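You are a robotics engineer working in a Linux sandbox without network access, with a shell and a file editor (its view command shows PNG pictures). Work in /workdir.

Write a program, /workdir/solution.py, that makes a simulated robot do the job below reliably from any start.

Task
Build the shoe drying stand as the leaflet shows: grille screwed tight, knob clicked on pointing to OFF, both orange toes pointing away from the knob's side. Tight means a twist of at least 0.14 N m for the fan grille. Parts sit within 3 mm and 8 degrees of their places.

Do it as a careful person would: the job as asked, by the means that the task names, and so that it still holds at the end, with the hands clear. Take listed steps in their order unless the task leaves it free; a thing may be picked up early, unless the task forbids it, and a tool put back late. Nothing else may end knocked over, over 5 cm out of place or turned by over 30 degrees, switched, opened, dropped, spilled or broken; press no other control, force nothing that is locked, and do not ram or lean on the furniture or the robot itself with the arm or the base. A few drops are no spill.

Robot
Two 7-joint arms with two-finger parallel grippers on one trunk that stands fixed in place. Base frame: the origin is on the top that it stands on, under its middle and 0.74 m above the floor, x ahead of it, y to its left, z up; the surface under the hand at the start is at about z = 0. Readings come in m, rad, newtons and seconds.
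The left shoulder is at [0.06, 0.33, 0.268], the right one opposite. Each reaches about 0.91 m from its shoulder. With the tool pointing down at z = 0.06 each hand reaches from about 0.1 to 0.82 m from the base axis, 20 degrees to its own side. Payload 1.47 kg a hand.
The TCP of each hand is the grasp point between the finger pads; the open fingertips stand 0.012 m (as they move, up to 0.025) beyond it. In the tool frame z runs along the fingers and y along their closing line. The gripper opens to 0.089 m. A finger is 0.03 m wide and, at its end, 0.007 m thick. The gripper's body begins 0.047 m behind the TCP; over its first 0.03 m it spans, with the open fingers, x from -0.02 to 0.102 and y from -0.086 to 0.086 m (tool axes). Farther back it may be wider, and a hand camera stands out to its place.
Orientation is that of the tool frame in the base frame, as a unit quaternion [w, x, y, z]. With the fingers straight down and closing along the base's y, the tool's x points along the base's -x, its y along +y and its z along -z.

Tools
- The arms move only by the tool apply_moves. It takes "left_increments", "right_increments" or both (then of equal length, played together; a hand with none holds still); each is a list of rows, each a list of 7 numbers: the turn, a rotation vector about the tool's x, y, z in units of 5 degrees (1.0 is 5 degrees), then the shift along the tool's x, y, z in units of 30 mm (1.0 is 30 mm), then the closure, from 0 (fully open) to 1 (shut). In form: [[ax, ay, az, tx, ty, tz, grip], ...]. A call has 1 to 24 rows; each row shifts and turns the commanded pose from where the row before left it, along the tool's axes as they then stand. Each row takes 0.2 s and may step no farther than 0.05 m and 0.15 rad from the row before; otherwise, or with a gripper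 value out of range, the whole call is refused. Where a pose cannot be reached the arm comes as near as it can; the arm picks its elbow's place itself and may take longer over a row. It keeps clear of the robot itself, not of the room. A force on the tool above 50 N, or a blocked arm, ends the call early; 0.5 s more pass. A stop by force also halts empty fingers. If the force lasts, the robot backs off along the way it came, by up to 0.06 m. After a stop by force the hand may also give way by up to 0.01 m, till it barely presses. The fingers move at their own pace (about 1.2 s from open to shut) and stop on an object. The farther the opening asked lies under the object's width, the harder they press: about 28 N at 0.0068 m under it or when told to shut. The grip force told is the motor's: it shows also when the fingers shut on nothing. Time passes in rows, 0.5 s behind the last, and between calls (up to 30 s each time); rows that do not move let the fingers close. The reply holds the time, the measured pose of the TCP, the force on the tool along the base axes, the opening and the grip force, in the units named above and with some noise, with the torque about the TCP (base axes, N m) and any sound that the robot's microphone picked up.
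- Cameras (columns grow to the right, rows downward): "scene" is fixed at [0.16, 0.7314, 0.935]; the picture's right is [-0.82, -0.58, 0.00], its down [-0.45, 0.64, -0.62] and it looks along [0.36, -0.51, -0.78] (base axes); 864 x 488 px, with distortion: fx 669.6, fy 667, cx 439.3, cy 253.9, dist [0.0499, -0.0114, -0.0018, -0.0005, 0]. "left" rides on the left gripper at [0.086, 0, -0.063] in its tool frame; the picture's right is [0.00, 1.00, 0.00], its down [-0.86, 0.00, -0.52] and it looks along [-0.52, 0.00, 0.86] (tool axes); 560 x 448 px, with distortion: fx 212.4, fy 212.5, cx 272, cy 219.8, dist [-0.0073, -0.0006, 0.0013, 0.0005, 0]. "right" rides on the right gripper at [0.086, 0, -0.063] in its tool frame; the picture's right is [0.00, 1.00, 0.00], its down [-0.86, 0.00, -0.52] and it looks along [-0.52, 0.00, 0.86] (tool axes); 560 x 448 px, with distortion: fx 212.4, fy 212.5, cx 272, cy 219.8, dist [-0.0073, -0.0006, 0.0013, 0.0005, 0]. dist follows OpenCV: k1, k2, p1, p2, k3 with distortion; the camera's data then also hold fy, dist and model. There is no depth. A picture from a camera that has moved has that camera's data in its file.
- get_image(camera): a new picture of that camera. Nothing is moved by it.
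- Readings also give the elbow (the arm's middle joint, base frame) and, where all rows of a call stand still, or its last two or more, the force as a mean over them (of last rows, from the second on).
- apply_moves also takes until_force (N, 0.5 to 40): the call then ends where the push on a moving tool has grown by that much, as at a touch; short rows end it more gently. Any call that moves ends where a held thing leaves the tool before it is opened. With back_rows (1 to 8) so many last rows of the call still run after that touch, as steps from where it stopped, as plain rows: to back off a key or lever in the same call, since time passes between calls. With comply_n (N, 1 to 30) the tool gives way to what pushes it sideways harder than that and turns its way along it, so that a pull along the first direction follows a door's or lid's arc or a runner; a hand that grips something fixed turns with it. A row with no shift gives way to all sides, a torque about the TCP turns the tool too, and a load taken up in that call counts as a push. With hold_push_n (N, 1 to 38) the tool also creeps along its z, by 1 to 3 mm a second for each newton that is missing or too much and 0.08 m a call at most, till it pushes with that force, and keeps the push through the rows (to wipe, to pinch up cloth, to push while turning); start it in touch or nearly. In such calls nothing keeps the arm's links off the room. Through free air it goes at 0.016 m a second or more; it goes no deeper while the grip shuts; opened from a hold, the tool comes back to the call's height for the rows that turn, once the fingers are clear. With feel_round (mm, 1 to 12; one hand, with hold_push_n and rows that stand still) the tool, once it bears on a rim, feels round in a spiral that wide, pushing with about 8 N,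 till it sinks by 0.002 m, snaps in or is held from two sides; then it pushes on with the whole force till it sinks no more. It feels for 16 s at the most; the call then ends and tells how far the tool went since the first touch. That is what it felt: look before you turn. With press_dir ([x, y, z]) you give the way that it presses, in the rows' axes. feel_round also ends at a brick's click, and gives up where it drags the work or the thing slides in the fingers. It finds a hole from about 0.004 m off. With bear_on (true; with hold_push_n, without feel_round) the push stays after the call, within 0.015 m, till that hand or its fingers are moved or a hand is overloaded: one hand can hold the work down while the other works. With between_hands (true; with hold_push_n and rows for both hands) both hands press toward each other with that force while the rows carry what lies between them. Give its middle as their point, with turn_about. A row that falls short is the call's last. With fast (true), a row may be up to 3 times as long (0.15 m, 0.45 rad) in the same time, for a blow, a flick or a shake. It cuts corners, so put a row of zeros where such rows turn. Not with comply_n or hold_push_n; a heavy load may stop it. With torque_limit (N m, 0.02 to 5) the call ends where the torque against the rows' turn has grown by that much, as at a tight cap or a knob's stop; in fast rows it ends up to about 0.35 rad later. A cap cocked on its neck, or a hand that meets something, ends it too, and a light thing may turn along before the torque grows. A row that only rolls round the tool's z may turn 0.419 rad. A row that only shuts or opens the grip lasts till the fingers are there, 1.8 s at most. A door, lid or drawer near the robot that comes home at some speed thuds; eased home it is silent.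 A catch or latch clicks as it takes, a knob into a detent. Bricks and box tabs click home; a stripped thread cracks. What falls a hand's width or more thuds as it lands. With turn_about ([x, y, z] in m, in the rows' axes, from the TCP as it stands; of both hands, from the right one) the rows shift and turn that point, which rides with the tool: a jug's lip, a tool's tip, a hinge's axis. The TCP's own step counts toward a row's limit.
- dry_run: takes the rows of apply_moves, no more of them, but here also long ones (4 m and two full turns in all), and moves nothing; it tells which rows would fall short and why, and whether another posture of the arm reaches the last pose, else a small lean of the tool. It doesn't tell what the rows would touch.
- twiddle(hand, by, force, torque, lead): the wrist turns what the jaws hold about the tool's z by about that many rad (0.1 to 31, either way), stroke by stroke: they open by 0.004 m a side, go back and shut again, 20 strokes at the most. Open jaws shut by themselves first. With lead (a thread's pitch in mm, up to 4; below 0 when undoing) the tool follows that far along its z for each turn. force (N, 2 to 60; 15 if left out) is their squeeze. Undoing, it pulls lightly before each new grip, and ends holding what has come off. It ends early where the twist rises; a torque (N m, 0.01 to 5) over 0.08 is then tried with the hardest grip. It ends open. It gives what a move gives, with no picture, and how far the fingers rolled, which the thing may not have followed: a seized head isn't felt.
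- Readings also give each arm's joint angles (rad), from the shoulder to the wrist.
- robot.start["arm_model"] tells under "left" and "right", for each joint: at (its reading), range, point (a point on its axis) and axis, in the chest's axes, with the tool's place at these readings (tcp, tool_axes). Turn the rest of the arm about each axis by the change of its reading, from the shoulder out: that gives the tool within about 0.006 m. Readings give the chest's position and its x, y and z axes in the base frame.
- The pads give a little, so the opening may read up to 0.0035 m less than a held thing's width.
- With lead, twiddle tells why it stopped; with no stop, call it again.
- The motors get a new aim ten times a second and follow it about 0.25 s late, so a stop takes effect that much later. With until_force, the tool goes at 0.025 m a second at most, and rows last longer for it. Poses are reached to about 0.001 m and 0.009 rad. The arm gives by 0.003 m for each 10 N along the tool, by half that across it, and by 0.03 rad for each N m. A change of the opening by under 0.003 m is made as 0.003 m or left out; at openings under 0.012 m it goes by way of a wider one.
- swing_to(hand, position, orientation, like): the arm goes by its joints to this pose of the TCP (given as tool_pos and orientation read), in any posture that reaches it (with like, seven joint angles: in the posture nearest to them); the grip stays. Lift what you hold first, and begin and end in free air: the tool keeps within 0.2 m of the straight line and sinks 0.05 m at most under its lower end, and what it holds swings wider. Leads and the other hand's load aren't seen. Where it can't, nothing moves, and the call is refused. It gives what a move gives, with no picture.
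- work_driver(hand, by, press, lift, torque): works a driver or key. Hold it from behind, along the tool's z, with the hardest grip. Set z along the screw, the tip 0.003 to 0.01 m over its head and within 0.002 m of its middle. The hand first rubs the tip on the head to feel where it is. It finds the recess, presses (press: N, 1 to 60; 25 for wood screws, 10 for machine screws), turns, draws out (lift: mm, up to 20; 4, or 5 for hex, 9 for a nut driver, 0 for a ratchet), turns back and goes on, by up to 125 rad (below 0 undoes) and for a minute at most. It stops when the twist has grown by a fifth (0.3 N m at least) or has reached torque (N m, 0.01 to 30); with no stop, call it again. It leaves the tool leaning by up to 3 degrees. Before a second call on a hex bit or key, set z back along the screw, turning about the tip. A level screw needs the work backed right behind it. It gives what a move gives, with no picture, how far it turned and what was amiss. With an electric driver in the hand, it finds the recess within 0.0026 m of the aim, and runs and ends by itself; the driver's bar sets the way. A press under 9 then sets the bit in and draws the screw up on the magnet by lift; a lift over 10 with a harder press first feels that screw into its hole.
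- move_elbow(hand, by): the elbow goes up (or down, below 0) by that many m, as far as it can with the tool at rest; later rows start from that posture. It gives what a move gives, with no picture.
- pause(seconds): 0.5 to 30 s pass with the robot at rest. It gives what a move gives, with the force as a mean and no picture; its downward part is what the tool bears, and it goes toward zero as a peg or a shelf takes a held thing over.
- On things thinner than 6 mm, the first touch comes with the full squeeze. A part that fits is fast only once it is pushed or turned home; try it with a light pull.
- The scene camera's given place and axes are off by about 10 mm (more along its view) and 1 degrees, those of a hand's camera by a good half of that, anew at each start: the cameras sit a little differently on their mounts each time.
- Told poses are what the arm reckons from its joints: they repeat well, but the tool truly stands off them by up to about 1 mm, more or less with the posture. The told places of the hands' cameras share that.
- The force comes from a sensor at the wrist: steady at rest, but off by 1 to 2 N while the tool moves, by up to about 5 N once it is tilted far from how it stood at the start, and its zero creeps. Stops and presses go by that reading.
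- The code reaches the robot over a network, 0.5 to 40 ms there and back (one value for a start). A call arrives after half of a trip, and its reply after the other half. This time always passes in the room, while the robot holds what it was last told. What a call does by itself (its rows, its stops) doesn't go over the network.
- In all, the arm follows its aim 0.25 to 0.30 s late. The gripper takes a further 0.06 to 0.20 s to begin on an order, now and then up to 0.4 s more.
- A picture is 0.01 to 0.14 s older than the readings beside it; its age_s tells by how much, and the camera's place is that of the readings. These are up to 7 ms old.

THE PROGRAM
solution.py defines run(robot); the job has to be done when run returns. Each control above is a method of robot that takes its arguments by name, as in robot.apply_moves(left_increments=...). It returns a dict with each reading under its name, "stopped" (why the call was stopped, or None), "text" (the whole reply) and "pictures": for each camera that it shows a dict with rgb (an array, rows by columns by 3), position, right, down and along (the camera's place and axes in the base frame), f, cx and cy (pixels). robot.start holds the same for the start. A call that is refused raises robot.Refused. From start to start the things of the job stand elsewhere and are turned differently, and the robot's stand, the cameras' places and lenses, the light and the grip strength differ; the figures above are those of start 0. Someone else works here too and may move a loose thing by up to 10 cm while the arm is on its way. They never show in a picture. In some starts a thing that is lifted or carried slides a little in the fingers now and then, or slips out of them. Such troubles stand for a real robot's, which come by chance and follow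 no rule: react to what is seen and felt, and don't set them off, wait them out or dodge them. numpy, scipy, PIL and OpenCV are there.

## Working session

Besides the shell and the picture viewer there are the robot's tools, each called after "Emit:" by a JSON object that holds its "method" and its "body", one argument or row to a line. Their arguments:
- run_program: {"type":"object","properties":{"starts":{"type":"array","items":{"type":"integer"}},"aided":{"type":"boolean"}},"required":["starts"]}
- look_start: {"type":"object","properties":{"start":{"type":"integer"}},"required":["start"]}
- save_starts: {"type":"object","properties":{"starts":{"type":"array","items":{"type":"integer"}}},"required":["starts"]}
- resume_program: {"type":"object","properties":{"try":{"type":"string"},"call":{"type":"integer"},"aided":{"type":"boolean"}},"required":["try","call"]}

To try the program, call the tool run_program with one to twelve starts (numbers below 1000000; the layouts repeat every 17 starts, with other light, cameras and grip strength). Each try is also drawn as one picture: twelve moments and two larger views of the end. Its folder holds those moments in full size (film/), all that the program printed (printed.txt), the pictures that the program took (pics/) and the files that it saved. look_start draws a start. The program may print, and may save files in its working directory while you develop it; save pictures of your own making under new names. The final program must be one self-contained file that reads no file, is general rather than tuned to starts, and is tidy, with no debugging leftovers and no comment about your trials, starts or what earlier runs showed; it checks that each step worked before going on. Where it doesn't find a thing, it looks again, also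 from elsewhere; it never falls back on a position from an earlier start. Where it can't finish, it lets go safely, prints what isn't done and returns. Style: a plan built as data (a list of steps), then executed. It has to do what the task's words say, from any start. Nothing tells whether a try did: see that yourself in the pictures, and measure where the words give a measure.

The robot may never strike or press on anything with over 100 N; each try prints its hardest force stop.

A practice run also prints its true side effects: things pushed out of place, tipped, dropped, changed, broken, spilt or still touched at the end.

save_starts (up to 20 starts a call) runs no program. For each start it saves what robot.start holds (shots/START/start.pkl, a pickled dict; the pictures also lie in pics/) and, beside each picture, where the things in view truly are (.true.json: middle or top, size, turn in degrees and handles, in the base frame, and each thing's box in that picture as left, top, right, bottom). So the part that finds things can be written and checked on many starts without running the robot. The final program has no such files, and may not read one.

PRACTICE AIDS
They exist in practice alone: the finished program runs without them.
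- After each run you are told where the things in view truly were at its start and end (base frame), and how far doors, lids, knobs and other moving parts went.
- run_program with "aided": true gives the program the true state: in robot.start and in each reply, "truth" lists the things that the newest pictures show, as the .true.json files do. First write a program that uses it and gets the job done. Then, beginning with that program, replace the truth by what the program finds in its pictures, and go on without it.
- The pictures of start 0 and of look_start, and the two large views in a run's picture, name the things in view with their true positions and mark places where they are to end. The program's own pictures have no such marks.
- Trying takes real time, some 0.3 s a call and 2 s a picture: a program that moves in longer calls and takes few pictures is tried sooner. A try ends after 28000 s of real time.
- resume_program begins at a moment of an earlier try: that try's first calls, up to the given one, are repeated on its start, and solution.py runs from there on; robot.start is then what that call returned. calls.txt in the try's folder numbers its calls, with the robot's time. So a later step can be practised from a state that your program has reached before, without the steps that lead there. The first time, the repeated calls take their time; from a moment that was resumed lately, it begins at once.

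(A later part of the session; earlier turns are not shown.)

```bash
cd /workdir && cat src/c_arm.py src/d_sight.py
```

```text
# ---------------------------------------------------------------- moving an arm

FULL_OPENING = 0.0889
STRETCH = 0.640
FLIP = turn("x", 180)
RADIUS, AZIMUTH, HEIGHT, ROLL = 0, 1, 2, 5


class Trouble(Exception):
    """Something did not go as planned; the step has to be planned anew from what is seen."""


class Arm:
    """One arm. Its ways are laid out in polar form about its shoulder:
    radius, azimuth, height, two angles of lean, and the roll of the camera away from outward.
    """

    def __init__(self, robot, hand, readings):
        self.robot, self.hand, self.readings = robot, hand, readings
        self.side = 1 if hand == "left" else -1
        chest = frame(np.array(readings["chest axes"]).T, readings["chest position"])
        self.shoulder = apply(chest, readings["arm_model"][hand]["point"][1])
        x, y, z = apply(inverse(self.pose), readings["pictures"][hand]["position"]) / MM
        self.camera_shape = Shape([np.vstack([block((x - 22, x + 32), (y - 24, y + 24), (z + 19, z - 40)),
                                              block((30,), (-15, 15), (-110, -150))])])
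        self.closure = 0.0
        self.sounds = ""

    @property
    def pose(self):
        w, x, y, z = self.readings[self.hand + "_orientation"]
        return frame(Rotation.from_quat([x, y, z, w]).as_matrix(), self.readings[self.hand + "_tool_pos"])

    @property
    def opening(self):
        return self.readings[self.hand + "_opening"]

    @property
    def here(self):
        """The present pose in polar form, with the roll wound as the wrist is."""
        polar = self.polar(self.pose)
        wrist = self.side * np.degrees(self.readings[self.hand + "_joint angles"][6])
        polar[ROLL] = wrist + wrap(polar[ROLL] - wrist)
        return polar

    def cloud(self, opening):
        """Points all over the hand and its camera, in the tool's frame."""
        return np.vstack([hand_shape(round(opening / MM)).cloud, self.camera_shape.cloud])

    def polar(self, poses):
        x, y = np.moveaxis(poses[..., :2, 3] - self.shoulder[:2], -1, 0)
        azimuth = np.arctan2(y, x)
        local = spin(-azimuth[..., None] * [0, 0, 1]) @ poses[..., :3, :3] @ FLIP[:3, :3]
        up = local[..., 2]
        lean = unit(np.cross([0, 0, 1], up)) * np.arccos(np.clip(up[..., 2:], -1, 1))
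        rest = spin(-lean) @ local
        roll = np.arctan2(rest[..., 1, 0], rest[..., 0, 0])
        return np.stack([np.hypot(x, y), np.degrees(azimuth), poses[..., 2, 3],
                         np.degrees(lean[..., 0]), np.degrees(lean[..., 1]), np.degrees(roll)], -1)

    def poses(self, polar):
        angle = np.radians(polar)
        result = np.zeros(polar.shape[:-1] + (4, 4))
        result[..., :3, :3] = (spin(angle[..., [AZIMUTH]] * [0, 0, 1]) @ spin(angle[..., 3:] * [1, 1, 0])
                               @ spin(angle[..., [ROLL]] * [0, 0, 1]) @ FLIP[:3, :3])
        result[..., 0, 3] = self.shoulder[0] + polar[..., RADIUS] * np.cos(angle[..., AZIMUTH])
        result[..., 1, 3] = self.shoulder[1] + polar[..., RADIUS] * np.sin(angle[..., AZIMUTH])
        result[..., 2, 3], result[..., 3, 3] = polar[..., HEIGHT], 1
        return result

    @staticmethod
    def wrist_offset(polar):
        """From the TCP to the wrist's centre: outward, sideways, up."""
        up = spin(np.radians(polar[..., 3:]) * [1, 1, 0])[..., 2]
        return 0.247 * up + 0.076 * unit(up * up[..., :1] - [1, 0, 0])

    def forearm(self, polar):
        """Points along the lowest line that the forearm's underside can take."""
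        wrist = self.wrist_offset(polar) + polar[:, [RADIUS, RADIUS, HEIGHT]] * [1, 0, 1]
        elbow = np.array([0.16, 0, self.shoulder[2] + 0.03])
        line = wrist[:, None] + (elbow - wrist)[:, None] * np.linspace(0, 0.7, 14)[:, None]
        points = np.hstack([line + offset for offset in [(0, 0, -0.055), (0, 0.04, -0.04), (0, -0.04, -0.04)]])
        return points @ spin(-np.radians(polar[:, [AZIMUTH]]) * [0, 0, 1]) + self.shoulder * [1, 1, 0]

    def radius_range(self, polar):
        """The least and the greatest radius at which this height and lean can be had."""
        out, across, up = np.moveaxis(self.wrist_offset(polar), -1, 0)
        rise = polar[..., HEIGHT] + up - self.shoulder[2]
        return 0.14 - out, np.sqrt(np.maximum(STRETCH ** 2 - across ** 2 - rise ** 2, 0)) - out

    def within_reach(self, polar, rise=0.0):
        result = np.array(polar, float)
        result[..., HEIGHT] += rise
        result[..., RADIUS] = np.clip(result[..., RADIUS], *self.radius_range(result))
        return result

    def leg(self, start, end, step=0.04):
        """Polar waypoints from start to end, each no more than a row from the one before."""
        fine = self.within_reach(np.linspace(start, end, 41))
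        poses = self.poses(fine)
        moved = np.linalg.norm(np.diff(poses[:, :3, 3], axis=0), axis=1)
        turned = np.linalg.norm(np.diff(poses[:, :3, :3], axis=0), axis=(1, 2)) / np.sqrt(2)
        rows = np.r_[0, np.cumsum(np.maximum(moved / step, turned / 0.125) + 1e-6)]
        marks = np.linspace(0, rows[-1], int(np.ceil(rows[-1])) + 1)[1:]
        return np.stack([np.interp(marks, rows, column) for column in fine.T], -1)

    def command(self, control, **arguments):
        reply = getattr(self.robot, control)(**arguments)
        self.readings.update(reply)
        self.sounds += "".join(line for line in reply["text"].splitlines() if line.startswith("heard"))
        return reply

    def rows(self, poses):
        steps = [to_step(inverse(a) @ b) for a, b in zip([self.pose, *poses], poses)]
        return [np.r_[np.degrees(step[3:]) / 5, step[:3] / 0.03, self.closure].tolist() for step in steps]

    def play(self, rows, **options):
        return self.command("apply_moves", **{self.hand + "_increments": rows}, **options)

    def stand(self, count, **options):
        return self.play([[0.0] * 6 + [self.closure]] * count, **options)

    def push(self, force, count):
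        """Push along the fingers for so many rows, giving way sideways; then take the push off again."""
        self.stand(count, hold_push_n=force, comply_n=2)
        self.stand(5, hold_push_n=1, comply_n=2)

    def is_at(self, pose):
        distance, angle = gap(self.pose, pose)
        return distance < 0.006 and angle < 1.4

    def follow(self, waypoints, **options):
        """Move through free air; being stopped or falling short is trouble."""
        for part in np.array_split(self.poses(waypoints), -(-len(waypoints) // 24)):
            stopped = self.play(self.rows(list(part)), **options)["stopped"]
            if not stopped and not self.is_at(part[-1]) and gap(self.pose, part[-1])[0] < 0.02:
                stopped = self.go(part[-1], **options)["stopped"]
            if stopped or not self.is_at(part[-1]):
                raise Trouble(f"the {self.hand} arm did not get there: {stopped or 'it fell short'}")

    def could_follow(self, legs):
        """Ask the robot whether it could take these legs one after the other."""
        marks = np.vstack([leg[::-8][::-1] for leg in legs])[-24:]
        reply = self.robot.dry_run(**{self.hand + "_increments": self.rows(list(self.poses(marks)))})
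        return "fall short" not in reply["text"]

    def go(self, target, step=0.02, **options):
        """A short straight move."""
        start = self.pose
        distance, angle = gap(start, target)
        count = min(int(max(distance / step, angle / 7)) + 1, 24)
        return self.play(self.rows([blend(start, target, (i + 1) / count) for i in range(count)]), **options)

    def set_opening(self, width):
        self.closure = float(np.clip(1 - width / FULL_OPENING, 0, 1))
        return self.stand(1)


# ---------------------------------------------------------------- fitting shapes to pictures

ON_TOP = np.array([0.02, 0.02, 0, 0, 0, 0.5])      # how far a pose may be off: shifts (m) and turns (rad)
CAMERA_DOUBT = np.array([0.008] * 3 + [0.012] * 3)


@dataclass(eq=False)
class Camera:
    """What is learnt about a hand's camera: the error of its told place, and how the table looks to it."""
    correction: np.ndarray = field(default_factory=lambda: np.eye(4))
    table_colour: np.ndarray = None


class View:
    """One picture of a hand's camera, freed of the lens's distortion."""

    def __init__(self, picture, arm, camera):
        axes = np.array([picture["right"], picture["down"], picture["along"]]).T
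        self.told = frame(Rotation.from_matrix(axes).as_matrix(), picture["position"])
        self.camera = camera
        self.gripper = Thing(Kind("hand", hand_shape(round(arm.opening / MM)), "black"), arm.pose)
        self.focal = picture["f"]
        self.lens = np.array([[self.focal, 0, picture["cx"]], [0, picture.get("fy", self.focal), picture["cy"]],
                              [0, 0, 1]])
        self.size = picture["rgb"].shape[1::-1]
        maps = cv2.initUndistortRectifyMap(self.lens, np.array(picture.get("dist", np.zeros(5))), None, self.lens,
                                           self.size, cv2.CV_32FC1)
        smooth = cv2.GaussianBlur(np.asarray(picture["rgb"], np.float32), (0, 0), 0.6)
        self.rgb = cv2.remap(smooth, *maps, cv2.INTER_CUBIC, borderMode=cv2.BORDER_REPLICATE).clip(0, 255)
        red, green, blue = cv2.split(self.rgb)
        self.channels = cv2.merge([(red + green + blue) / 3, red - green, (red + green) / 2 - blue])
        self.slopes = {}

    @property
    def pose(self):
        return self.told @ self.camera.correction

    def colours(self):
        """For each named colour, a picture of where it is seen; all are judged against the table's."""
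        relative = (self.rgb + 4) / (self.camera.table_colour + 4)
        red, green, blue = cv2.split(np.log(relative))
        light, redness, blueness = relative.mean(2), red - green, blue - (red + green) / 2
        rough = cv2.morphologyEx(light, cv2.MORPH_GRADIENT, np.ones((5, 5))) > 0.12
        neutral = (abs(redness) < 0.2) & (blueness > -0.25) & (blueness < 0.5)
        bare = neutral & (light > 0.6) & (blueness < 0.16) & ~rough
        table = (abs(redness) < 0.15) & (light > 0.6) & (blueness > -0.35) & (blueness < 0.14)
        masks = {"table": table, "black": light < 0.33, "white": neutral & (light > 0.55) & ~bare,
                 "grey": neutral & (light > 0.25) & (light < 0.85) & (blueness > 0.04) & ~bare,
                 "pale": neutral & (light > 0.15) & ~bare, "light": neutral & (light > 0.65),
                 "orange": redness > 0.35, "blue": (blueness > 0.55) & (redness < -0.25),
                 "green": (redness < -0.2) & (blueness < -0.1)}
        return {name: mask.astype(np.uint8) for name, mask in masks.items()}

    def lens_from(self, pose):
        """The matrix from points in a frame to pixels times depth."""
        return self.lens @ (inverse(self.pose) @ pose)[:3]

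    def project(self, points):
        """The pixels of points, and whether they lie within the picture."""
        local = apply(self.lens_from(np.eye(4)), points)
        pixels = local[..., :2] / np.maximum(local[..., 2:], 0.005)
        return pixels, (local[..., 2] > 0.03) & ((pixels > 6) & (pixels < np.array(self.size) - 7)).all(-1)

    def uncovered(self, things):
        """A picture of where neither these things nor the gripper are seen."""
        mask = np.ones(self.size[::-1], np.uint8)
        for thing in [self.gripper, *things]:
            for solid in thing.kind.shape.solids:
                points = apply(self.lens_from(thing.pose), solid)
                front, behind = points[points[:, 2] > 0.01], points[points[:, 2] <= 0.01, None]
                cut = front + (behind - front) * (front[:, 2:] - 0.01) / (front[:, 2:] - behind[..., 2:])
                points = np.vstack([front, *cut])
                if len(points):
                    cv2.fillConvexPoly(mask, cv2.convexHull((points[:, :2] / points[:, 2:]).round().astype(np.int32)), 0)
        return cv2.erode(mask, np.ones((3, 3)))

    def unhidden(self, points, blockers):
        eye = self.pose[:3, 3]
        rays = points - eye
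        directions, result = unit(rays), np.ones(len(points), bool)
        for thing in [self.gripper, *blockers]:
            shape, to_middle = thing.kind.shape, thing.middle - eye
            if (to_middle @ to_middle - np.maximum(directions @ to_middle, 0) ** 2 < shape.radius ** 2).any():
                result &= shape.hits(apply(inverse(thing.pose), eye), rays @ thing.pose[:3, :3], 0.0015).min(0) > 1
        return result

    def sees(self, points, blockers):
        points = np.atleast_2d(points)
        return self.project(points)[1] & self.unhidden(points, blockers)

    def pixel_size(self, point):
        return np.linalg.norm(point - self.pose[:3, 3]) / self.focal

    def contour(self, thing, blockers, spacing=2.0):
        """Points on the thing's outline and marks that should show, their outward normals in the picture,
        and whether they belong to a mark."""
        shape = thing.kind.shape
        eye = apply(inverse(thing.pose), self.pose[:3, 3])
        starts, ends = shape.points[shape.ends.T]
        toward = unit(starts - eye)
        facing, other_facing = dot(shape.face, toward), dot(shape.other_face, toward)
        edges = np.flatnonzero(np.where(shape.owner < 0, facing < -0.3, facing * other_facing < 0))
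        lengths = np.linalg.norm(toward[edges] - unit(ends[edges] - eye), axis=1) * self.focal
        way = np.r_[0, np.cumsum(lengths)]
        steps = np.arange(spacing / 2, way[-1], spacing)
        index = np.searchsorted(way, steps) - 1
        edges, share = edges[index], (steps - way[index]) / lengths[index]
        along, outward, owner = (ends - starts)[edges], shape.outward[edges], shape.owner[edges]
        local, marked = starts[edges] + along * share[:, None], owner < 0

        entries = shape.hits(eye, local + outward * 0.0006 * ~marked[:, None] - eye)
        entries[owner[~marked], np.flatnonzero(~marked)] = np.inf
        depth = (1 - entries.min(0, initial=np.inf)) * np.linalg.norm(local - eye, axis=1)
        points = apply(thing.pose, local)
        (pixels, onward, outer), inside = self.project(
            apply(thing.pose, np.stack([local, local + unit(along) * 1e-4, local + outward * 1e-4])))
        normals = unit(onward - pixels)[:, ::-1] * [1, -1]
        normals *= np.sign(dot(normals, outer - pixels))[:, None]
        shown = inside[0] & np.where(marked, depth < 0.006, np.isinf(depth))
        shown[shown] = self.unhidden(points[shown], [other for other in blockers if other is not thing])
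        return points[shown], normals[shown], marked[shown]

    def edges_near(self, points, normals, marked, reach):
        """How far along its normal the best edge lies from each point (pixels), and how strong it is."""
        pixels = self.project(points)[0]
        offsets = np.arange(-reach - 1, reach + 1.01, 0.25)
        lines = pixels[:, None] + normals[:, None] * offsets[:, None]
        tangents = normals[:, None, ::-1] * [-1, 1]
        profiles = sum(cv2.remap(self.channels, (lines + side * tangents).astype(np.float32), None, cv2.INTER_CUBIC,
                                 borderMode=cv2.BORDER_REPLICATE) for side in (-1, 0, 1)) / 3
        slopes, offsets = (profiles[:, 6:] - profiles[:, :-6]) / 1.5, offsets[4:-4]
        slopes = np.where(marked[:, None], np.maximum(slopes[..., 0], 0), np.linalg.norm(slopes, axis=2))
        before, here, after = slopes[:, :-2], slopes[:, 1:-1], slopes[:, 2:]
        peaks = here * ((here > before) & (here >= after))
        best = np.arange(len(points)), (peaks * np.exp(-0.5 * (offsets / (0.6 * reach)) ** 2)).argmax(1)
        fine = 0.125 * (before - after)[best] / np.minimum((before - 2 * here + after)[best], -1e-6)
        return offsets[best[1]] + np.clip(fine, -0.25, 0.25), peaks[best]

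    def agreement(self, points, normals, marked, blur):
        """From 0 to 1, how well the picture's slopes at the points agree with edges that have these normals."""
        if blur not in self.slopes:
            smooth = cv2.GaussianBlur(self.channels, (0, 0), 0.7 * blur) if blur > 1 else self.channels
            self.slopes[blur] = [cv2.Scharr(smooth, -1, *order, scale=blur / 32) for order in ((1, 0), (0, 1))]
        pixels = self.project(points)[0].astype(np.float32)
        right, down = (cv2.remap(slope, pixels, None, cv2.INTER_LINEAR) for slope in self.slopes[blur])
        across = right * normals[:, :1] + down * normals[:, 1:]
        share = dot(across, across) / (dot(right, right) + dot(down, down) + 9)
        return share ** 2 * (~marked | (across[..., 0] > 0))

    def evidence(self, thing, blockers, reach):
        """Offsets of the picture's edges from the thing's, their weights, and the change of each
        offset with a shift of its point."""
        points, normals, marked = self.contour(thing, blockers, max(2.0, reach / 2))
        if len(points) < 6:
            return np.zeros(0), np.zeros(0), np.zeros((0, 3)), np.zeros((0, 3))
        offsets, strengths = self.edges_near(points, normals, marked, reach)
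        local = apply(inverse(self.pose), points)
        rates = np.c_[normals, -dot(normals, local[:, :2]) / local[:, 2]] * self.focal / local[:, 2:]
        return offsets, np.clip((strengths - 1.5) / 8, 0, 1), points, rates @ self.pose[:3, :3].T


def leverage(points, rates, pivot):
    return np.c_[rates @ pivot[:3, :3], np.cross(points - pivot[:3, 3], rates) @ pivot[:3, :3]]


def fit(things, views, blockers, reaches, doubt=ON_TOP, pivot=None, calibrate=False):
    """Move the things till their edges lie on those in the pictures, looking ever less far for these.
    With `calibrate`, the cameras' places are corrected too."""
    cameras = list(dict.fromkeys(view.camera for view in views))
    doubts = np.concatenate([doubt] * len(things) + [CAMERA_DOUBT * calibrate] * len(cameras))
    free, moved = np.flatnonzero(doubts), np.zeros(len(doubts))
    for reach in reaches:
        matrix, pull, step = np.zeros((len(doubts), len(doubts))), np.zeros(len(doubts)), np.zeros(len(doubts))
        pivots = [shift(*thing.pose[:3, 3]) if pivot is None else pivot for thing in things]
        for (number, thing), view in itertools.product(enumerate(things), views):
            offsets, weights, points, rates = view.evidence(thing, blockers, reach)
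            weights = weights / (1 + (4 * offsets / reach) ** 2)
            columns = np.r_[6 * number + np.arange(6), 6 * (len(things) + cameras.index(view.camera)) + np.arange(6)]
            slopes = np.c_[leverage(points, rates, pivots[number]), -leverage(points, rates, view.pose)]
            matrix[np.ix_(columns, columns)] += slopes.T @ (slopes * weights[:, None])
            pull[columns] += slopes.T @ (offsets * weights)
        stiffness = 4 / doubts[free] ** 2
        step[free] = np.linalg.solve(matrix[np.ix_(free, free)] + np.diag(stiffness),
                                     pull[free] - stiffness * moved[free])
        moved += step
        changes = [from_step(change) for change in step.reshape(-1, 6)]
        for thing, about, change in zip(things, pivots, changes):
            thing.pose = about @ change @ inverse(about) @ thing.pose
        for camera, change in zip(cameras, changes[len(things):]):
            camera.correction = camera.correction @ change


def support(thing, views, blockers):
    """The share of the thing's edges that the pictures bear out, and on how many points that rests."""
    total = count = 0
    for view in views:
        points, normals, marked = view.contour(thing, blockers)
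        if len(points):
            slack = max(1.0, 0.0006 / view.pixel_size(thing.middle))
            offsets = view.edges_near(points, normals, marked, 2.5 * slack)[0]
            total += view.agreement(points[None], normals, marked, 1)[0] @ np.exp(-(offsets / slack / 1.4) ** 2)
            count += len(points)
    return total / (count + 3), count


# ---------------------------------------------------------------- searching

def probes(kind, rest):
    """Points that should show a certain colour when the thing lies so: (point, colour, weight)."""
    shape = kind.shape
    result = [(apply(rest, np.array(point) * MM), colour, 0.5 / len(kind.spots)) for point, colour in kind.spots]
    if kind.colour is None:
        return result
    cloud = shape.cloud[np.random.default_rng(0).choice(len(shape.cloud), 60)]
    inner = apply(rest, cloud + unit(shape.middle - cloud) * (0.003 + shape.radius / 25))
    result += [(point, kind.colour, 1 / len(inner)) for point in inner]
    hull = ConvexHull(apply(rest, shape.points)[:, :2])
    middle = apply(rest, shape.middle) * [1, 1, 0]
    for ray in circle(1, 0, steps=24):
        rates = np.maximum(hull.equations[:, :2] @ ray[:2], 1e-6)
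        reach = ((0.015 - hull.equations @ [*middle[:2], 1]) / rates).min()
        result.append((middle + ray * reach, "table", 0.5 / 24))
    return result


class Volume:
    """What several pictures say about the colour of each point above an area of the table."""

    def __init__(self, views, known, area, cell):
        self.views, self.cell, self.corner = views, cell, np.array(area[0], float)
        self.counts = tuple(int(n) for n in np.ceil((np.array(area[1]) - self.corner) / cell))
        self.masks = [view.uncovered(known) for view in views]
        self.layers = {}

    def layer(self, height, colour):
        key = round(height / self.cell), colour
        if key not in self.layers:
            cells = np.array([[0, self.cell, self.corner[0]], [self.cell, 0, self.corner[1]],
                              [0, 0, key[0] * self.cell], [0, 0, 1]])
            rows, columns = np.ogrid[:self.counts[0], :self.counts[1]]
            votes, weights = 0.1, 0.4
            for view, mask in zip(self.views, self.masks):
                mapping = view.lens_from(np.eye(4)) @ cells
                depth = (mapping[2, 0] * columns + mapping[2, 1] * rows + mapping[2, 2]).astype(np.float32)
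                seen = cv2.warpPerspective(mask * (1 + view.colours[colour]), mapping, self.counts[::-1],
                                           flags=cv2.WARP_INVERSE_MAP | cv2.INTER_NEAREST)
                weight = (seen > 0) * (depth > 0.03) * np.minimum(0.2 / (depth * depth + 1e-4), 2)
                votes, weights = votes + weight * (seen > 1), weights + weight
            self.layers[key] = votes / weights
        return self.layers[key]

    def likely_poses(self, kind, rest, count):
        """The poses in which the colours fit best, with a score up to 1."""
        points = probes(kind, rest)
        yaws = np.arange(0, period_of(kind, rest) or 1, np.clip(np.degrees(1.5 * self.cell / kind.shape.radius), 5, 15))
        scores = np.zeros((len(yaws), *self.counts), np.float32)
        margin = int(2 * kind.shape.radius / self.cell) + 8
        for point, colour, weight in points:
            layer = np.pad(self.layer(point[2], colour) * weight, margin)
            for score, yaw in zip(scores, yaws):
                i, j = (apply(turn("z", yaw), point)[:2] / self.cell).round().astype(int) + margin
                score += layer[i:i + self.counts[0], j:j + self.counts[1]]
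        best = scores.max(0) / sum(weight for *_, weight in points)
        peaks = np.argwhere(best == ndimage.maximum_filter(best, 7))
        peaks = sorted(map(tuple, peaks), key=lambda peak: -best[peak])[:count]
        return [(best[i, j], shift(*(self.corner + np.array([i, j]) * self.cell))
                 @ turn("z", yaws[scores[:, i, j].argmax()]) @ rest) for i, j in peaks]


def best_views(thing, views, blockers, count):
    """The views that show the thing largest and least hidden."""
    points = apply(thing.pose, thing.kind.shape.cloud[:: len(thing.kind.shape.cloud) // 12])
    others = [other for other in blockers if other is not thing]
    merit = {view: view.sees(points, others).mean() ** 2 / view.pixel_size(thing.middle) for view in views}
    return sorted((view for view in views if merit[view] > 0), key=merit.get, reverse=True)[:count]


def turned(thing, degrees):
    """The thing turned about the upright through its middle."""
    return Thing(thing.kind, shift(*thing.middle) @ turn("z", degrees) @ shift(*-thing.middle) @ thing.pose)


def period_of(kind, pose):
    return kind.period if abs(pose[2, 2]) > 0.98 else 360


def settle(rough, views, known):
    """From a rough pose, try all turns and small shifts, and fit the best few; give the winner and its support."""
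    views = best_views(rough, views, known, 5)
    if not views:
        return rough, 0.0
    step = max(0.002, rough.kind.shape.radius / 28)
    span = round(min(rough.kind.shape.radius / 2, 0.03) / step)
    offsets = block(range(-span, span + 1), range(-span, span + 1), [0]) * step
    offsets = offsets[np.linalg.norm(offsets, axis=1) < (span + 0.5) * step]
    blurs = [max(1, round(step / view.pixel_size(rough.middle))) for view in views]
    near = [other for other in known if other.kind.shape.radius > 0.1]
    trials = [turned(rough, angle) for angle in range(0, period_of(rough.kind, rough.pose) or 1, 10)]
    scores = []
    for trial in trials:
        contours = [view.contour(trial, near, 2.5 * blur) for view, blur in zip(views, blurs)]
        total = sum(view.agreement(points + offsets[:, None], normals, marked, blur).sum(1)
                    for view, blur, (points, normals, marked) in zip(views, blurs, contours) if len(points))
        trial.pose = shift(*offsets[np.argmax(total)]) @ trial.pose
        scores.append(np.max(total) / (sum(len(points) for points, *_ in contours) + 3))
    peaks = np.flatnonzero(scores == ndimage.maximum_filter1d(scores, 5, mode="wrap"))
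    trials = [trials[i] for i in sorted(peaks, key=lambda i: -scores[i])[:3]]
    reaches = np.geomspace(3 * max(blurs), 2.5, 2 + max(blurs))
    for trial in trials:
        fit([trial], views, known, reaches)
    supports = [support(trial, views, known)[0] for trial in trials]
    return trials[np.argmax(supports)], max(supports)


def overlap(one, other):
    """Whether a good part of one thing would lie within the other."""
    inner = (one.kind.shape.cloud[::5] + one.kind.shape.middle) / 2
    return (other.kind.shape.distance(apply(inverse(other.pose) @ one.pose, inner)) < 0).mean() > 0.15


def search(kind, count, rests, views, known, area):
    """Up to so many things of a kind, other than the known ones."""
    volume = Volume(views, known, area, 0.008 if kind.shape.radius > 0.1 else 0.004)
    seeds = sorted((seed for rest in rests for seed in volume.likely_poses(kind, rest, count + 3)),
                   key=lambda seed: -seed[0])
    found = {}
    for colour_score, pose in seeds:
        if colour_score < 0.55 or sum(score > 0.6 for score in found.values()) >= count:
            break
        thing, score = settle(Thing(kind, pose), views, known)
        rivals = [other for other in found if overlap(thing, other) or overlap(other, thing)]
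        if score > max([0.36] + [found[other] for other in rivals]) and not any(overlap(thing, k) for k in known):
            found = {other: found[other] for other in found if other not in rivals} | {thing: score}
    return sorted(found, key=found.get, reverse=True)[:count]
```

```bash
cd /workdir && cat src/e_room.py src/f_plan.py
```

```text
# ---------------------------------------------------------------- what stands where

CELL, CORNER, CELLS = 0.0025, np.array([-0.3, -1.0]), np.array([600, 800])
MARGINS = np.array([0.003, 0.006, 0.010, 0.015, 0.022])
WORK_AREA = (0.05, -0.8), (1.1, 0.9)


def cell_of(points):
    cells = ((points[..., :2] - CORNER) / CELL).round().astype(int).clip(0, CELLS - 1)
    return cells[..., 0], cells[..., 1]


@functools.lru_cache(maxsize=200)
def heights_of(kind, pose):
    """The patch of the map that a thing covers, and its heights there, widened by each of the margins."""
    pose = np.reshape(pose, (4, 4))
    points = apply(pose, kind.shape.points)
    patch = tuple(map(slice, cell_of(points.min(0) - 0.03), cell_of(points.max(0) + 0.03)))
    i, j = np.mgrid[patch]
    eyes = np.c_[CORNER + np.c_[i.ravel(), j.ravel()] * CELL, np.ones(i.size)]
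    depths = kind.shape.hits(apply(inverse(pose), eyes), -pose[2, :3]).min(0, initial=2)
    heights = (1 - depths).reshape(i.shape).astype(np.float32)
    distances = np.hypot(*np.ogrid[-10:11, -10:11]) * CELL
    return patch, np.dstack([cv2.dilate(heights, (distances < margin + CELL / 4).astype(np.uint8)) + float(margin)
                             for margin in MARGINS])


class Relief:
    """A map of the heights that a hand has to stay above."""

    def __init__(self, things):
        self.heights = np.full((*CELLS, len(MARGINS)), 0.002, np.float32)
        for thing in things:
            patch, heights = heights_of(thing.kind, tuple(thing.pose.ravel()))
            np.maximum(self.heights[patch], heights, out=self.heights[patch])

    def margins_kept(self, arm, polar, cloud):
        """For each pose, how many of the margins the forearm and a cloud on the tool keep."""
        result = []
        for part in np.array_split(polar, len(polar) // 100 + 1):
            tools = arm.poses(part)
            points = np.hstack([cloud @ tools[:, :3, :3].swapaxes(1, 2) + tools[:, None, :3, 3], arm.forearm(part)])
            result.append((points[..., 2:] > self.heights[cell_of(points)]).all(1).sum(1))
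        return np.concatenate(result)


class Scene:
    """The things on the table as they were last seen, and how far the work has come."""

    def __init__(self, arms):
        self.base, self.leaflet = Thing(BASE, shift(z=-1), lost=True), Thing(LEAFLET, shift(z=-1), lost=True)
        self.parts = [Thing(kind, shift(z=-1), lost=True) for kind, count in PARTS.items() for _ in range(count)]
        self.robot = [Thing(COLUMN, np.eye(4))] + [Thing(COLUMN, shift(*arm.shoulder[:2])) for arm in arms]
        self.seated, self.fastened = {}, set()
        self.table = None

    @property
    def things(self):
        return [self.base, self.leaflet, *self.parts]

    @property
    def lost(self):
        return [thing for thing in self.things if thing.lost]

    @property
    def loose(self):
        return [part for part in self.parts if not part.lost and part not in self.seated.values()]

    def known(self, *but):
        return [thing for thing in self.things if not thing.lost and thing not in but]

    def obstacles(self, *but):
        fixed = [self.base, self.leaflet, Thing(WALL, self.leaflet.pose), *self.robot]
        return [thing for thing in fixed + [part for part in self.parts if not part.lost] if thing not in but]

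    def move(self, thing, pose):
        """Note a new pose; what is seated goes along with the base."""
        if thing is self.base:
            for part in self.seated.values():
                part.pose = pose @ inverse(thing.pose) @ part.pose
        thing.pose, thing.lost = pose, False

    def map_table(self, views):
        """Note where there is table: between the things, and wherever its colour shows."""
        seen = Volume(views, self.known(), (CORNER, CORNER + CELLS * CELL), 4 * CELL).layer(0, "table")
        self.table = (cv2.resize(seen.astype(np.float32), CELLS[::-1]) > 0.8).astype(np.uint8)
        feet = np.vstack([apply(thing.pose, thing.kind.shape.points) for thing in self.known(self.leaflet)])
        among = cv2.fillConvexPoly(np.zeros_like(self.table), cv2.convexHull(np.column_stack(cell_of(feet)[::-1])), 1)
        beyond = cv2.distanceTransform(1 - among, cv2.DIST_L2, 5) * CELL
        self.table = (ndimage.binary_fill_holes(self.table | (beyond < 0.02)) & (beyond < 0.25)).astype(np.uint8)


# ---------------------------------------------------------------- planning moves

HOVER = 0.025           # the gap left before the last, guarded way down
CRUISE = 0.118          # nothing is carried across the table lower than this
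CROWDING = np.array([np.inf, 3, 1.2, 0.5, 0.15, 0])     # the cost of keeping only so many margins
DOWN = np.array([0, 0, -1.0])


@dataclass(eq=False)
class Hold:
    """A way to take a thing."""
    arm: Arm
    thing: Thing
    width: float            # of the thing between the pads
    opening: float          # of the fingers on their way down
    tool: np.ndarray        # the tool's pose
    grip: np.ndarray        # the thing's pose in the tool's frame once the fingers have shut
    cost: float

    @property
    def hover(self):
        lowest = apply(self.tool, self.arm.cloud(self.opening))[:, 2].min()
        return self.arm.within_reach(self.arm.polar(self.tool), self.thing.top - lowest + HOVER)

    @property
    def cloud(self):
        return np.vstack([self.arm.cloud(self.width), apply(self.grip, self.thing.kind.shape.cloud)])


@dataclass(eq=False)
class Move:
    """A thing is taken by a hold and brought to a goal, which may be a seat."""
    hold: Hold
    goal: np.ndarray
    cost: float
    seat: Seat = None

    @property
    def tool(self):
        return self.goal @ inverse(self.hold.grip)

    @property
    def hover(self):
        arm = self.hold.arm
        return arm.within_reach(arm.polar(self.tool), HOVER + (self.seat.entry * MM if self.seat else 0.01))


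def spare_reach(arm, polar, rise):
    """How far within the arm's reach these poses stay while they rise by so much."""
    ranges = [arm.radius_range(polar + np.eye(6)[HEIGHT] * height) for height in (0, rise)]
    return np.min([[polar[..., RADIUS] - least, most - polar[..., RADIUS]] for least, most in ranges], axis=(0, 1))


def strain(arm, polar, rise):
    """How awkward these poses are for the arm; infinite for those that it can't take."""
    spare, roll, lean = spare_reach(arm, polar, rise), abs(polar[:, ROLL]), np.hypot(polar[:, 3], polar[:, 4])
    azimuth = np.radians(arm.side * polar[:, AZIMUTH])
    from_other_arm = np.hypot(polar[:, RADIUS] * np.cos(azimuth),
                              polar[:, RADIUS] * np.sin(azimuth) + 2 * abs(arm.shoulder[1]))
    cost = (0.7 * np.exp(-abs(spare) / 0.02) + (roll / 165) ** 4 + (lean / 50) ** 2 + (polar[:, 3] / 50) ** 2
            + 8 * np.maximum(0.36 - from_other_arm, 0))
    return np.where((spare > 0) & (roll + lean / 3 < 160) & (abs(polar[:, AZIMUTH]) < 110), cost, np.inf)


def upright_at(arm, places):
    """Polar poses with the tool straight down at these places."""
    x, y, z = np.moveaxis(places - arm.shoulder * [1, 1, 0], -1, 0)
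    return np.stack([np.hypot(x, y), np.degrees(np.arctan2(y, x)), z, 0 * z, 0 * z, 0 * z], -1)


def route(arm, start, goal, cloud, relief):
    """Legs that lead up, across and down to a polar pose, clear of everything; None if there are none."""
    ends = np.array([start, goal])
    at_ends = relief.margins_kept(arm, ends, cloud).clip(max=2)
    level = np.array([1, 0.007, 0, 0.002, 0.002, 0.002])       # metres of sideways travel for each polar unit
    lowest = np.array([apply(pose, cloud)[:, 2].min() for pose in arm.poses(ends)])
    least = (ends[:, HEIGHT] + np.maximum(CRUISE - lowest, 0)).max()
    for height, inward in itertools.product(np.arange(least, max(least, 0.42) + 0.01, 0.03), (1, 0.8, 0.6)):
        up, over = arm.within_reach(ends, height - ends[:, HEIGHT])
        drawn_in = arm.within_reach([up, over] * np.where(np.arange(6) == RADIUS, inward, 1))
        legs = [arm.leg(a, b) for a, b in itertools.pairwise([start, up, *drawn_in, over, goal])
                if abs(a - b) @ level + abs(a - b)[HEIGHT] > 0.002] or [goal[None]]
        way = np.vstack(legs)
        needs = (at_ends + abs(way[:, None] - ends) @ level // 0.03).min(1).clip(max=4)
        if (relief.margins_kept(arm, way, cloud) >= needs).all():
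            return legs
    return None


def closing_lines(thing, axes):
    """The level directions along which a pinch can be taken."""
    if axes != "round":
        lines = [thing.pose[:3, "xy".index(axis)] for axis in axes]
    elif abs(thing.pose[2, 2]) > 0.98:
        lines = circle(1, 0, steps=24)[:12]
    else:
        lines = [unit(np.cross(thing.pose[:3, 2], DOWN))]
    return [sign * unit(line * [1, 1, 0]) for line in lines if abs(line[2]) < 0.3 for sign in (1, -1)]


def rightings(hold):
    """The poses to which a turn about the closing line brings the thing: upright, or else a quarter turn nearer."""
    pose, line = hold.tool @ hold.grip, unit(hold.tool[:3, 1] * [1, 1, 0])
    angle = np.degrees(np.arctan2(np.cross(DOWN, pose[:3, 2]) @ line, pose[2, 2]))
    for angle in [angle] if abs(angle) < 125 else [angle - 90, angle + 90]:
        rotation = frame(spin(line * np.radians(angle)) @ pose[:3, :3])
        points = apply(rotation, hold.thing.kind.shape.points)
        yield shift(*-(points.min(0) + points.max(0))[:2] / 2, -points[:, 2].min()) @ rotation


class Planner:
    """Chooses arms, holds and places."""

    def __init__(self, arms, scene):
        self.arms, self.scene = arms, scene
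        self.shunned = {arm: [] for arm in arms}

    def shun(self, arm, tool):
        """Note a pose that did not work, so that others are preferred."""
        self.shunned[arm].append(arm.polar(tool))

    def rate(self, arm, tools, opening, relief, rise, raised=0.0):
        polar = arm.polar(np.reshape(tools, (-1, 4, 4)))
        cost = strain(arm, polar, rise)
        for failed in self.shunned[arm]:
            nearness = np.exp(-((polar - failed) / [0.05, 6, 0.03, 25, 25, 50]) ** 2)
            cost += 0.5 * nearness[:, :3].prod(1) + 2 * nearness.prod(1)
        fine = np.isfinite(cost)
        if fine.any():
            cost[fine] += CROWDING[relief.margins_kept(arm, arm.within_reach(polar[fine], raised), arm.cloud(opening))]
        return cost

    def holds(self, thing, relief, plain):
        """The ways to take a thing, the best first. Plain ones come from straight above and serve for mounting."""
        own, result = Relief([thing]), []
        for rank, (axes, point, width) in enumerate(thing.kind.pinches[:1 if plain else None]):
            pad = shift(*apply(thing.pose, np.array(point) * MM))
            stances = [(0, 0)] if plain else list(itertools.product(np.arange(-60, 61, 10), (0, 0.004, 0.008)))
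            options = list(itertools.product(closing_lines(thing, axes), stances))
            squares = np.array([shift(z=up) @ pad @ frame(np.c_[np.cross(line, DOWN), line, DOWN]) @ turn("y", lean)
                                @ shift(z=(10 - fingertip(width)) * MM) for line, (lean, up) in options])
            twists = [0] if plain or axes == "round" or not thing.upright else [0, 15, -15, 30, -30]
            for twist, arm in itertools.product(twists, self.arms) if options else []:
                opening = min((width + 14 + 0.7 * abs(twist)) * MM, FULL_OPENING)
                tools = pad @ turn("z", twist) @ inverse(pad) @ squares
                costs = self.rate(arm, tools, opening, relief, 0.02) + rank + abs(twist) / 10
                fine = np.flatnonzero(np.isfinite(costs))
                for i in fine[own.margins_kept(arm, arm.polar(tools[fine]), arm.cloud(opening)) > 0] if len(fine) else []:
                    result.append(Hold(arm, thing, width * MM, opening, tools[i], inverse(squares[i]) @ thing.pose,
                                       costs[i] + 60 * options[i][1][1]))
        return sorted(result, key=lambda hold: hold.cost)

    def can_be_done(self, move, relief):
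        """Whether there are ways to the thing and from there to its goal."""
        hold, arm = move.hold, move.hold.arm
        start = arm.polar(hold.tool)
        lifted = arm.within_reach(start, 0.02)
        return (relief.margins_kept(arm, arm.leg(start, hold.hover, 0.01), arm.cloud(hold.opening)).min() > 0
                and route(arm, lifted, move.hover, hold.cloud, relief) is not None)

    def mounting(self, part, seats, obstacles):
        """The best move that brings a part straight to one of these seats, or None."""
        relief, moves = Relief(obstacles), []
        holds = self.holds(part, relief, plain=True) if part.upright else []
        for seat, arm in itertools.product(seats, self.arms):
            goals = [seat.pose(self.scene.base) @ turn("z", angle) for angle in range(0, 360, part.kind.period or 45)]
            trials = [Move(hold, goal, hold.cost, seat) for hold in holds if hold.arm is arm for goal in goals]
            if trials:
                costs = self.rate(arm, [trial.tool for trial in trials], trials[0].hold.width + 0.006, relief,
                                  seat.entry * MM + 0.01, raised=0.012)
                moves += [replace(trial, cost=trial.cost + cost) for trial, cost in zip(trials, costs) if cost < np.inf]
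        moves.sort(key=lambda move: move.cost)
        return next((move for move in moves[:6] if self.can_be_done(move, relief)), None)

    def spots(self, part, obstacles):
        """Free places on the table and their costs: roomy ones that both arms reach are best."""
        free = self.scene.table & (Relief(obstacles).heights[..., 0] < 0.003)
        places = block(np.arange(0.15, 0.8, 0.025), np.arange(-0.6, 0.6, 0.025), [0])
        room = cv2.distanceTransform(free, cv2.DIST_L2, 5)[cell_of(places)] * CELL
        costs = (25 * np.maximum(0.1 - room, 0) + 20 * np.maximum(0.12 - beside(self.scene.base.pose, places), 0)
                 + np.linalg.norm(places - part.middle, axis=1))
        for arm in self.arms:
            costs += 2 * np.minimum(strain(arm, upright_at(arm, places + [0, 0, 0.06]), 0.1), 0.7)
        return places[room > 0.05], costs[room > 0.05]

    def puttings(self, holds, obstacles, keep_clear=()):
        """Moves that set a thing down on a free place, upright if that can be done; the best first."""
        relief, moves = Relief(obstacles), []
        places, place_costs = self.spots(holds[0].thing, [*obstacles, *keep_clear])
        goals = np.array([shift(*place) @ turn("z", angle) for place in places for angle in range(0, 360, 30)])
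        for hold in holds:
            for rest in rightings(hold):
                tools, costs = goals @ rest @ inverse(hold.grip), np.repeat(place_costs, 12)
                best = np.argsort(costs + strain(hold.arm, hold.arm.polar(tools), 0.04))[:24]
                costs = costs[best] + self.rate(hold.arm, tools[best], hold.opening, relief, 0.04) + hold.cost
                moves += [Move(hold, goals[i] @ rest, cost) for i, cost in zip(best, costs) if cost < np.inf]
        return sorted(moves, key=lambda move: move.cost)

    def restaging(self, part, keep_clear=()):
        """The best move that sets a part down where it is easy to mount from, or None."""
        obstacles = self.scene.obstacles(part)
        relief = Relief(obstacles)
        holds = self.holds(part, relief, plain=False)
        for first in range(0, len(holds), 12):
            for move in self.puttings(holds[first:first + 12], obstacles, keep_clear)[:12]:
                if self.can_be_done(move, relief):
                    return move
        return None

    def seats_in_reach(self, offsets):
        """For each shift of the base, by how much the worst seat is within the reach of an arm."""
        spares = []
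        for seat in SEATS:
            _, (*_, height), width = seat.kind.pinches[0]
            places = apply(seat.pose(self.scene.base), [0, 0, (height + fingertip(width) - 10) * MM]) + offsets
            spares.append(np.max([spare_reach(arm, upright_at(arm, places), seat.entry * MM + HOVER)
                                  for arm in self.arms], axis=0))
        return np.min(spares, axis=0)

    def lane(self):
        """The shift that brings all seats within reach past the fewest parts, and those parts."""
        scene = self.scene
        offsets = block(np.arange(-0.36, 0.2, 0.01), np.arange(-0.3, 0.3, 0.01), [0])
        offsets = offsets[self.seats_in_reach(offsets) > 0.02]
        corners = apply(scene.base.pose, block((-0.17, 0.17), (-0.09, 0.09), [0]))
        foot = apply(scene.leaflet.pose, block(np.linspace(-0.21, 0.21, 15), (0, 0.07, 0.14), [0]))

        def passed_at(points):
            return np.min([beside(scene.base.pose, points - offsets[:, None] * share)
                           for share in np.linspace(0.2, 1, 9)], axis=0).min(1)

        in_lane = np.array([passed_at(apply(part.pose, part.kind.shape.points[::4])) < 0.02 for part in scene.loose])
        fine = scene.table[cell_of(corners + offsets[:, None])].all(1) & (passed_at(foot) > 0.02)
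        costs = np.linalg.norm(offsets, axis=1) + 0.03 * in_lane.sum(0) - passed_at(foot).clip(max=0.08)
        if not fine.any():
            raise Trouble("there is no place for the base within reach")
        best = np.where(fine, costs, np.inf).argmin()
        return offsets[best], [part for part, flags in zip(scene.loose, in_lane) if flags[best]]

    def dragging(self, offset):
        """The best move that draws the base by so much, or None."""
        base = self.scene.base
        relief, moves = Relief(self.scene.obstacles(base)), []
        for hold in self.holds(base, relief, plain=False)[:40]:
            tools = [shift(*offset * share) @ hold.tool for share in (0.3, 0.6, 1)]
            cost = hold.cost + self.rate(hold.arm, tools, hold.opening, relief, 0.04).max()
            moves += [Move(hold, shift(*offset) @ base.pose, cost)] if cost < np.inf else []
        return min(moves, key=lambda move: move.cost, default=None)


def beside(base_pose, points):
    """How far these points lie beside the base."""
    return np.linalg.norm(np.maximum(abs(apply(inverse(base_pose), points)[..., :2]) - (0.16, 0.08), 0), axis=-1)
```

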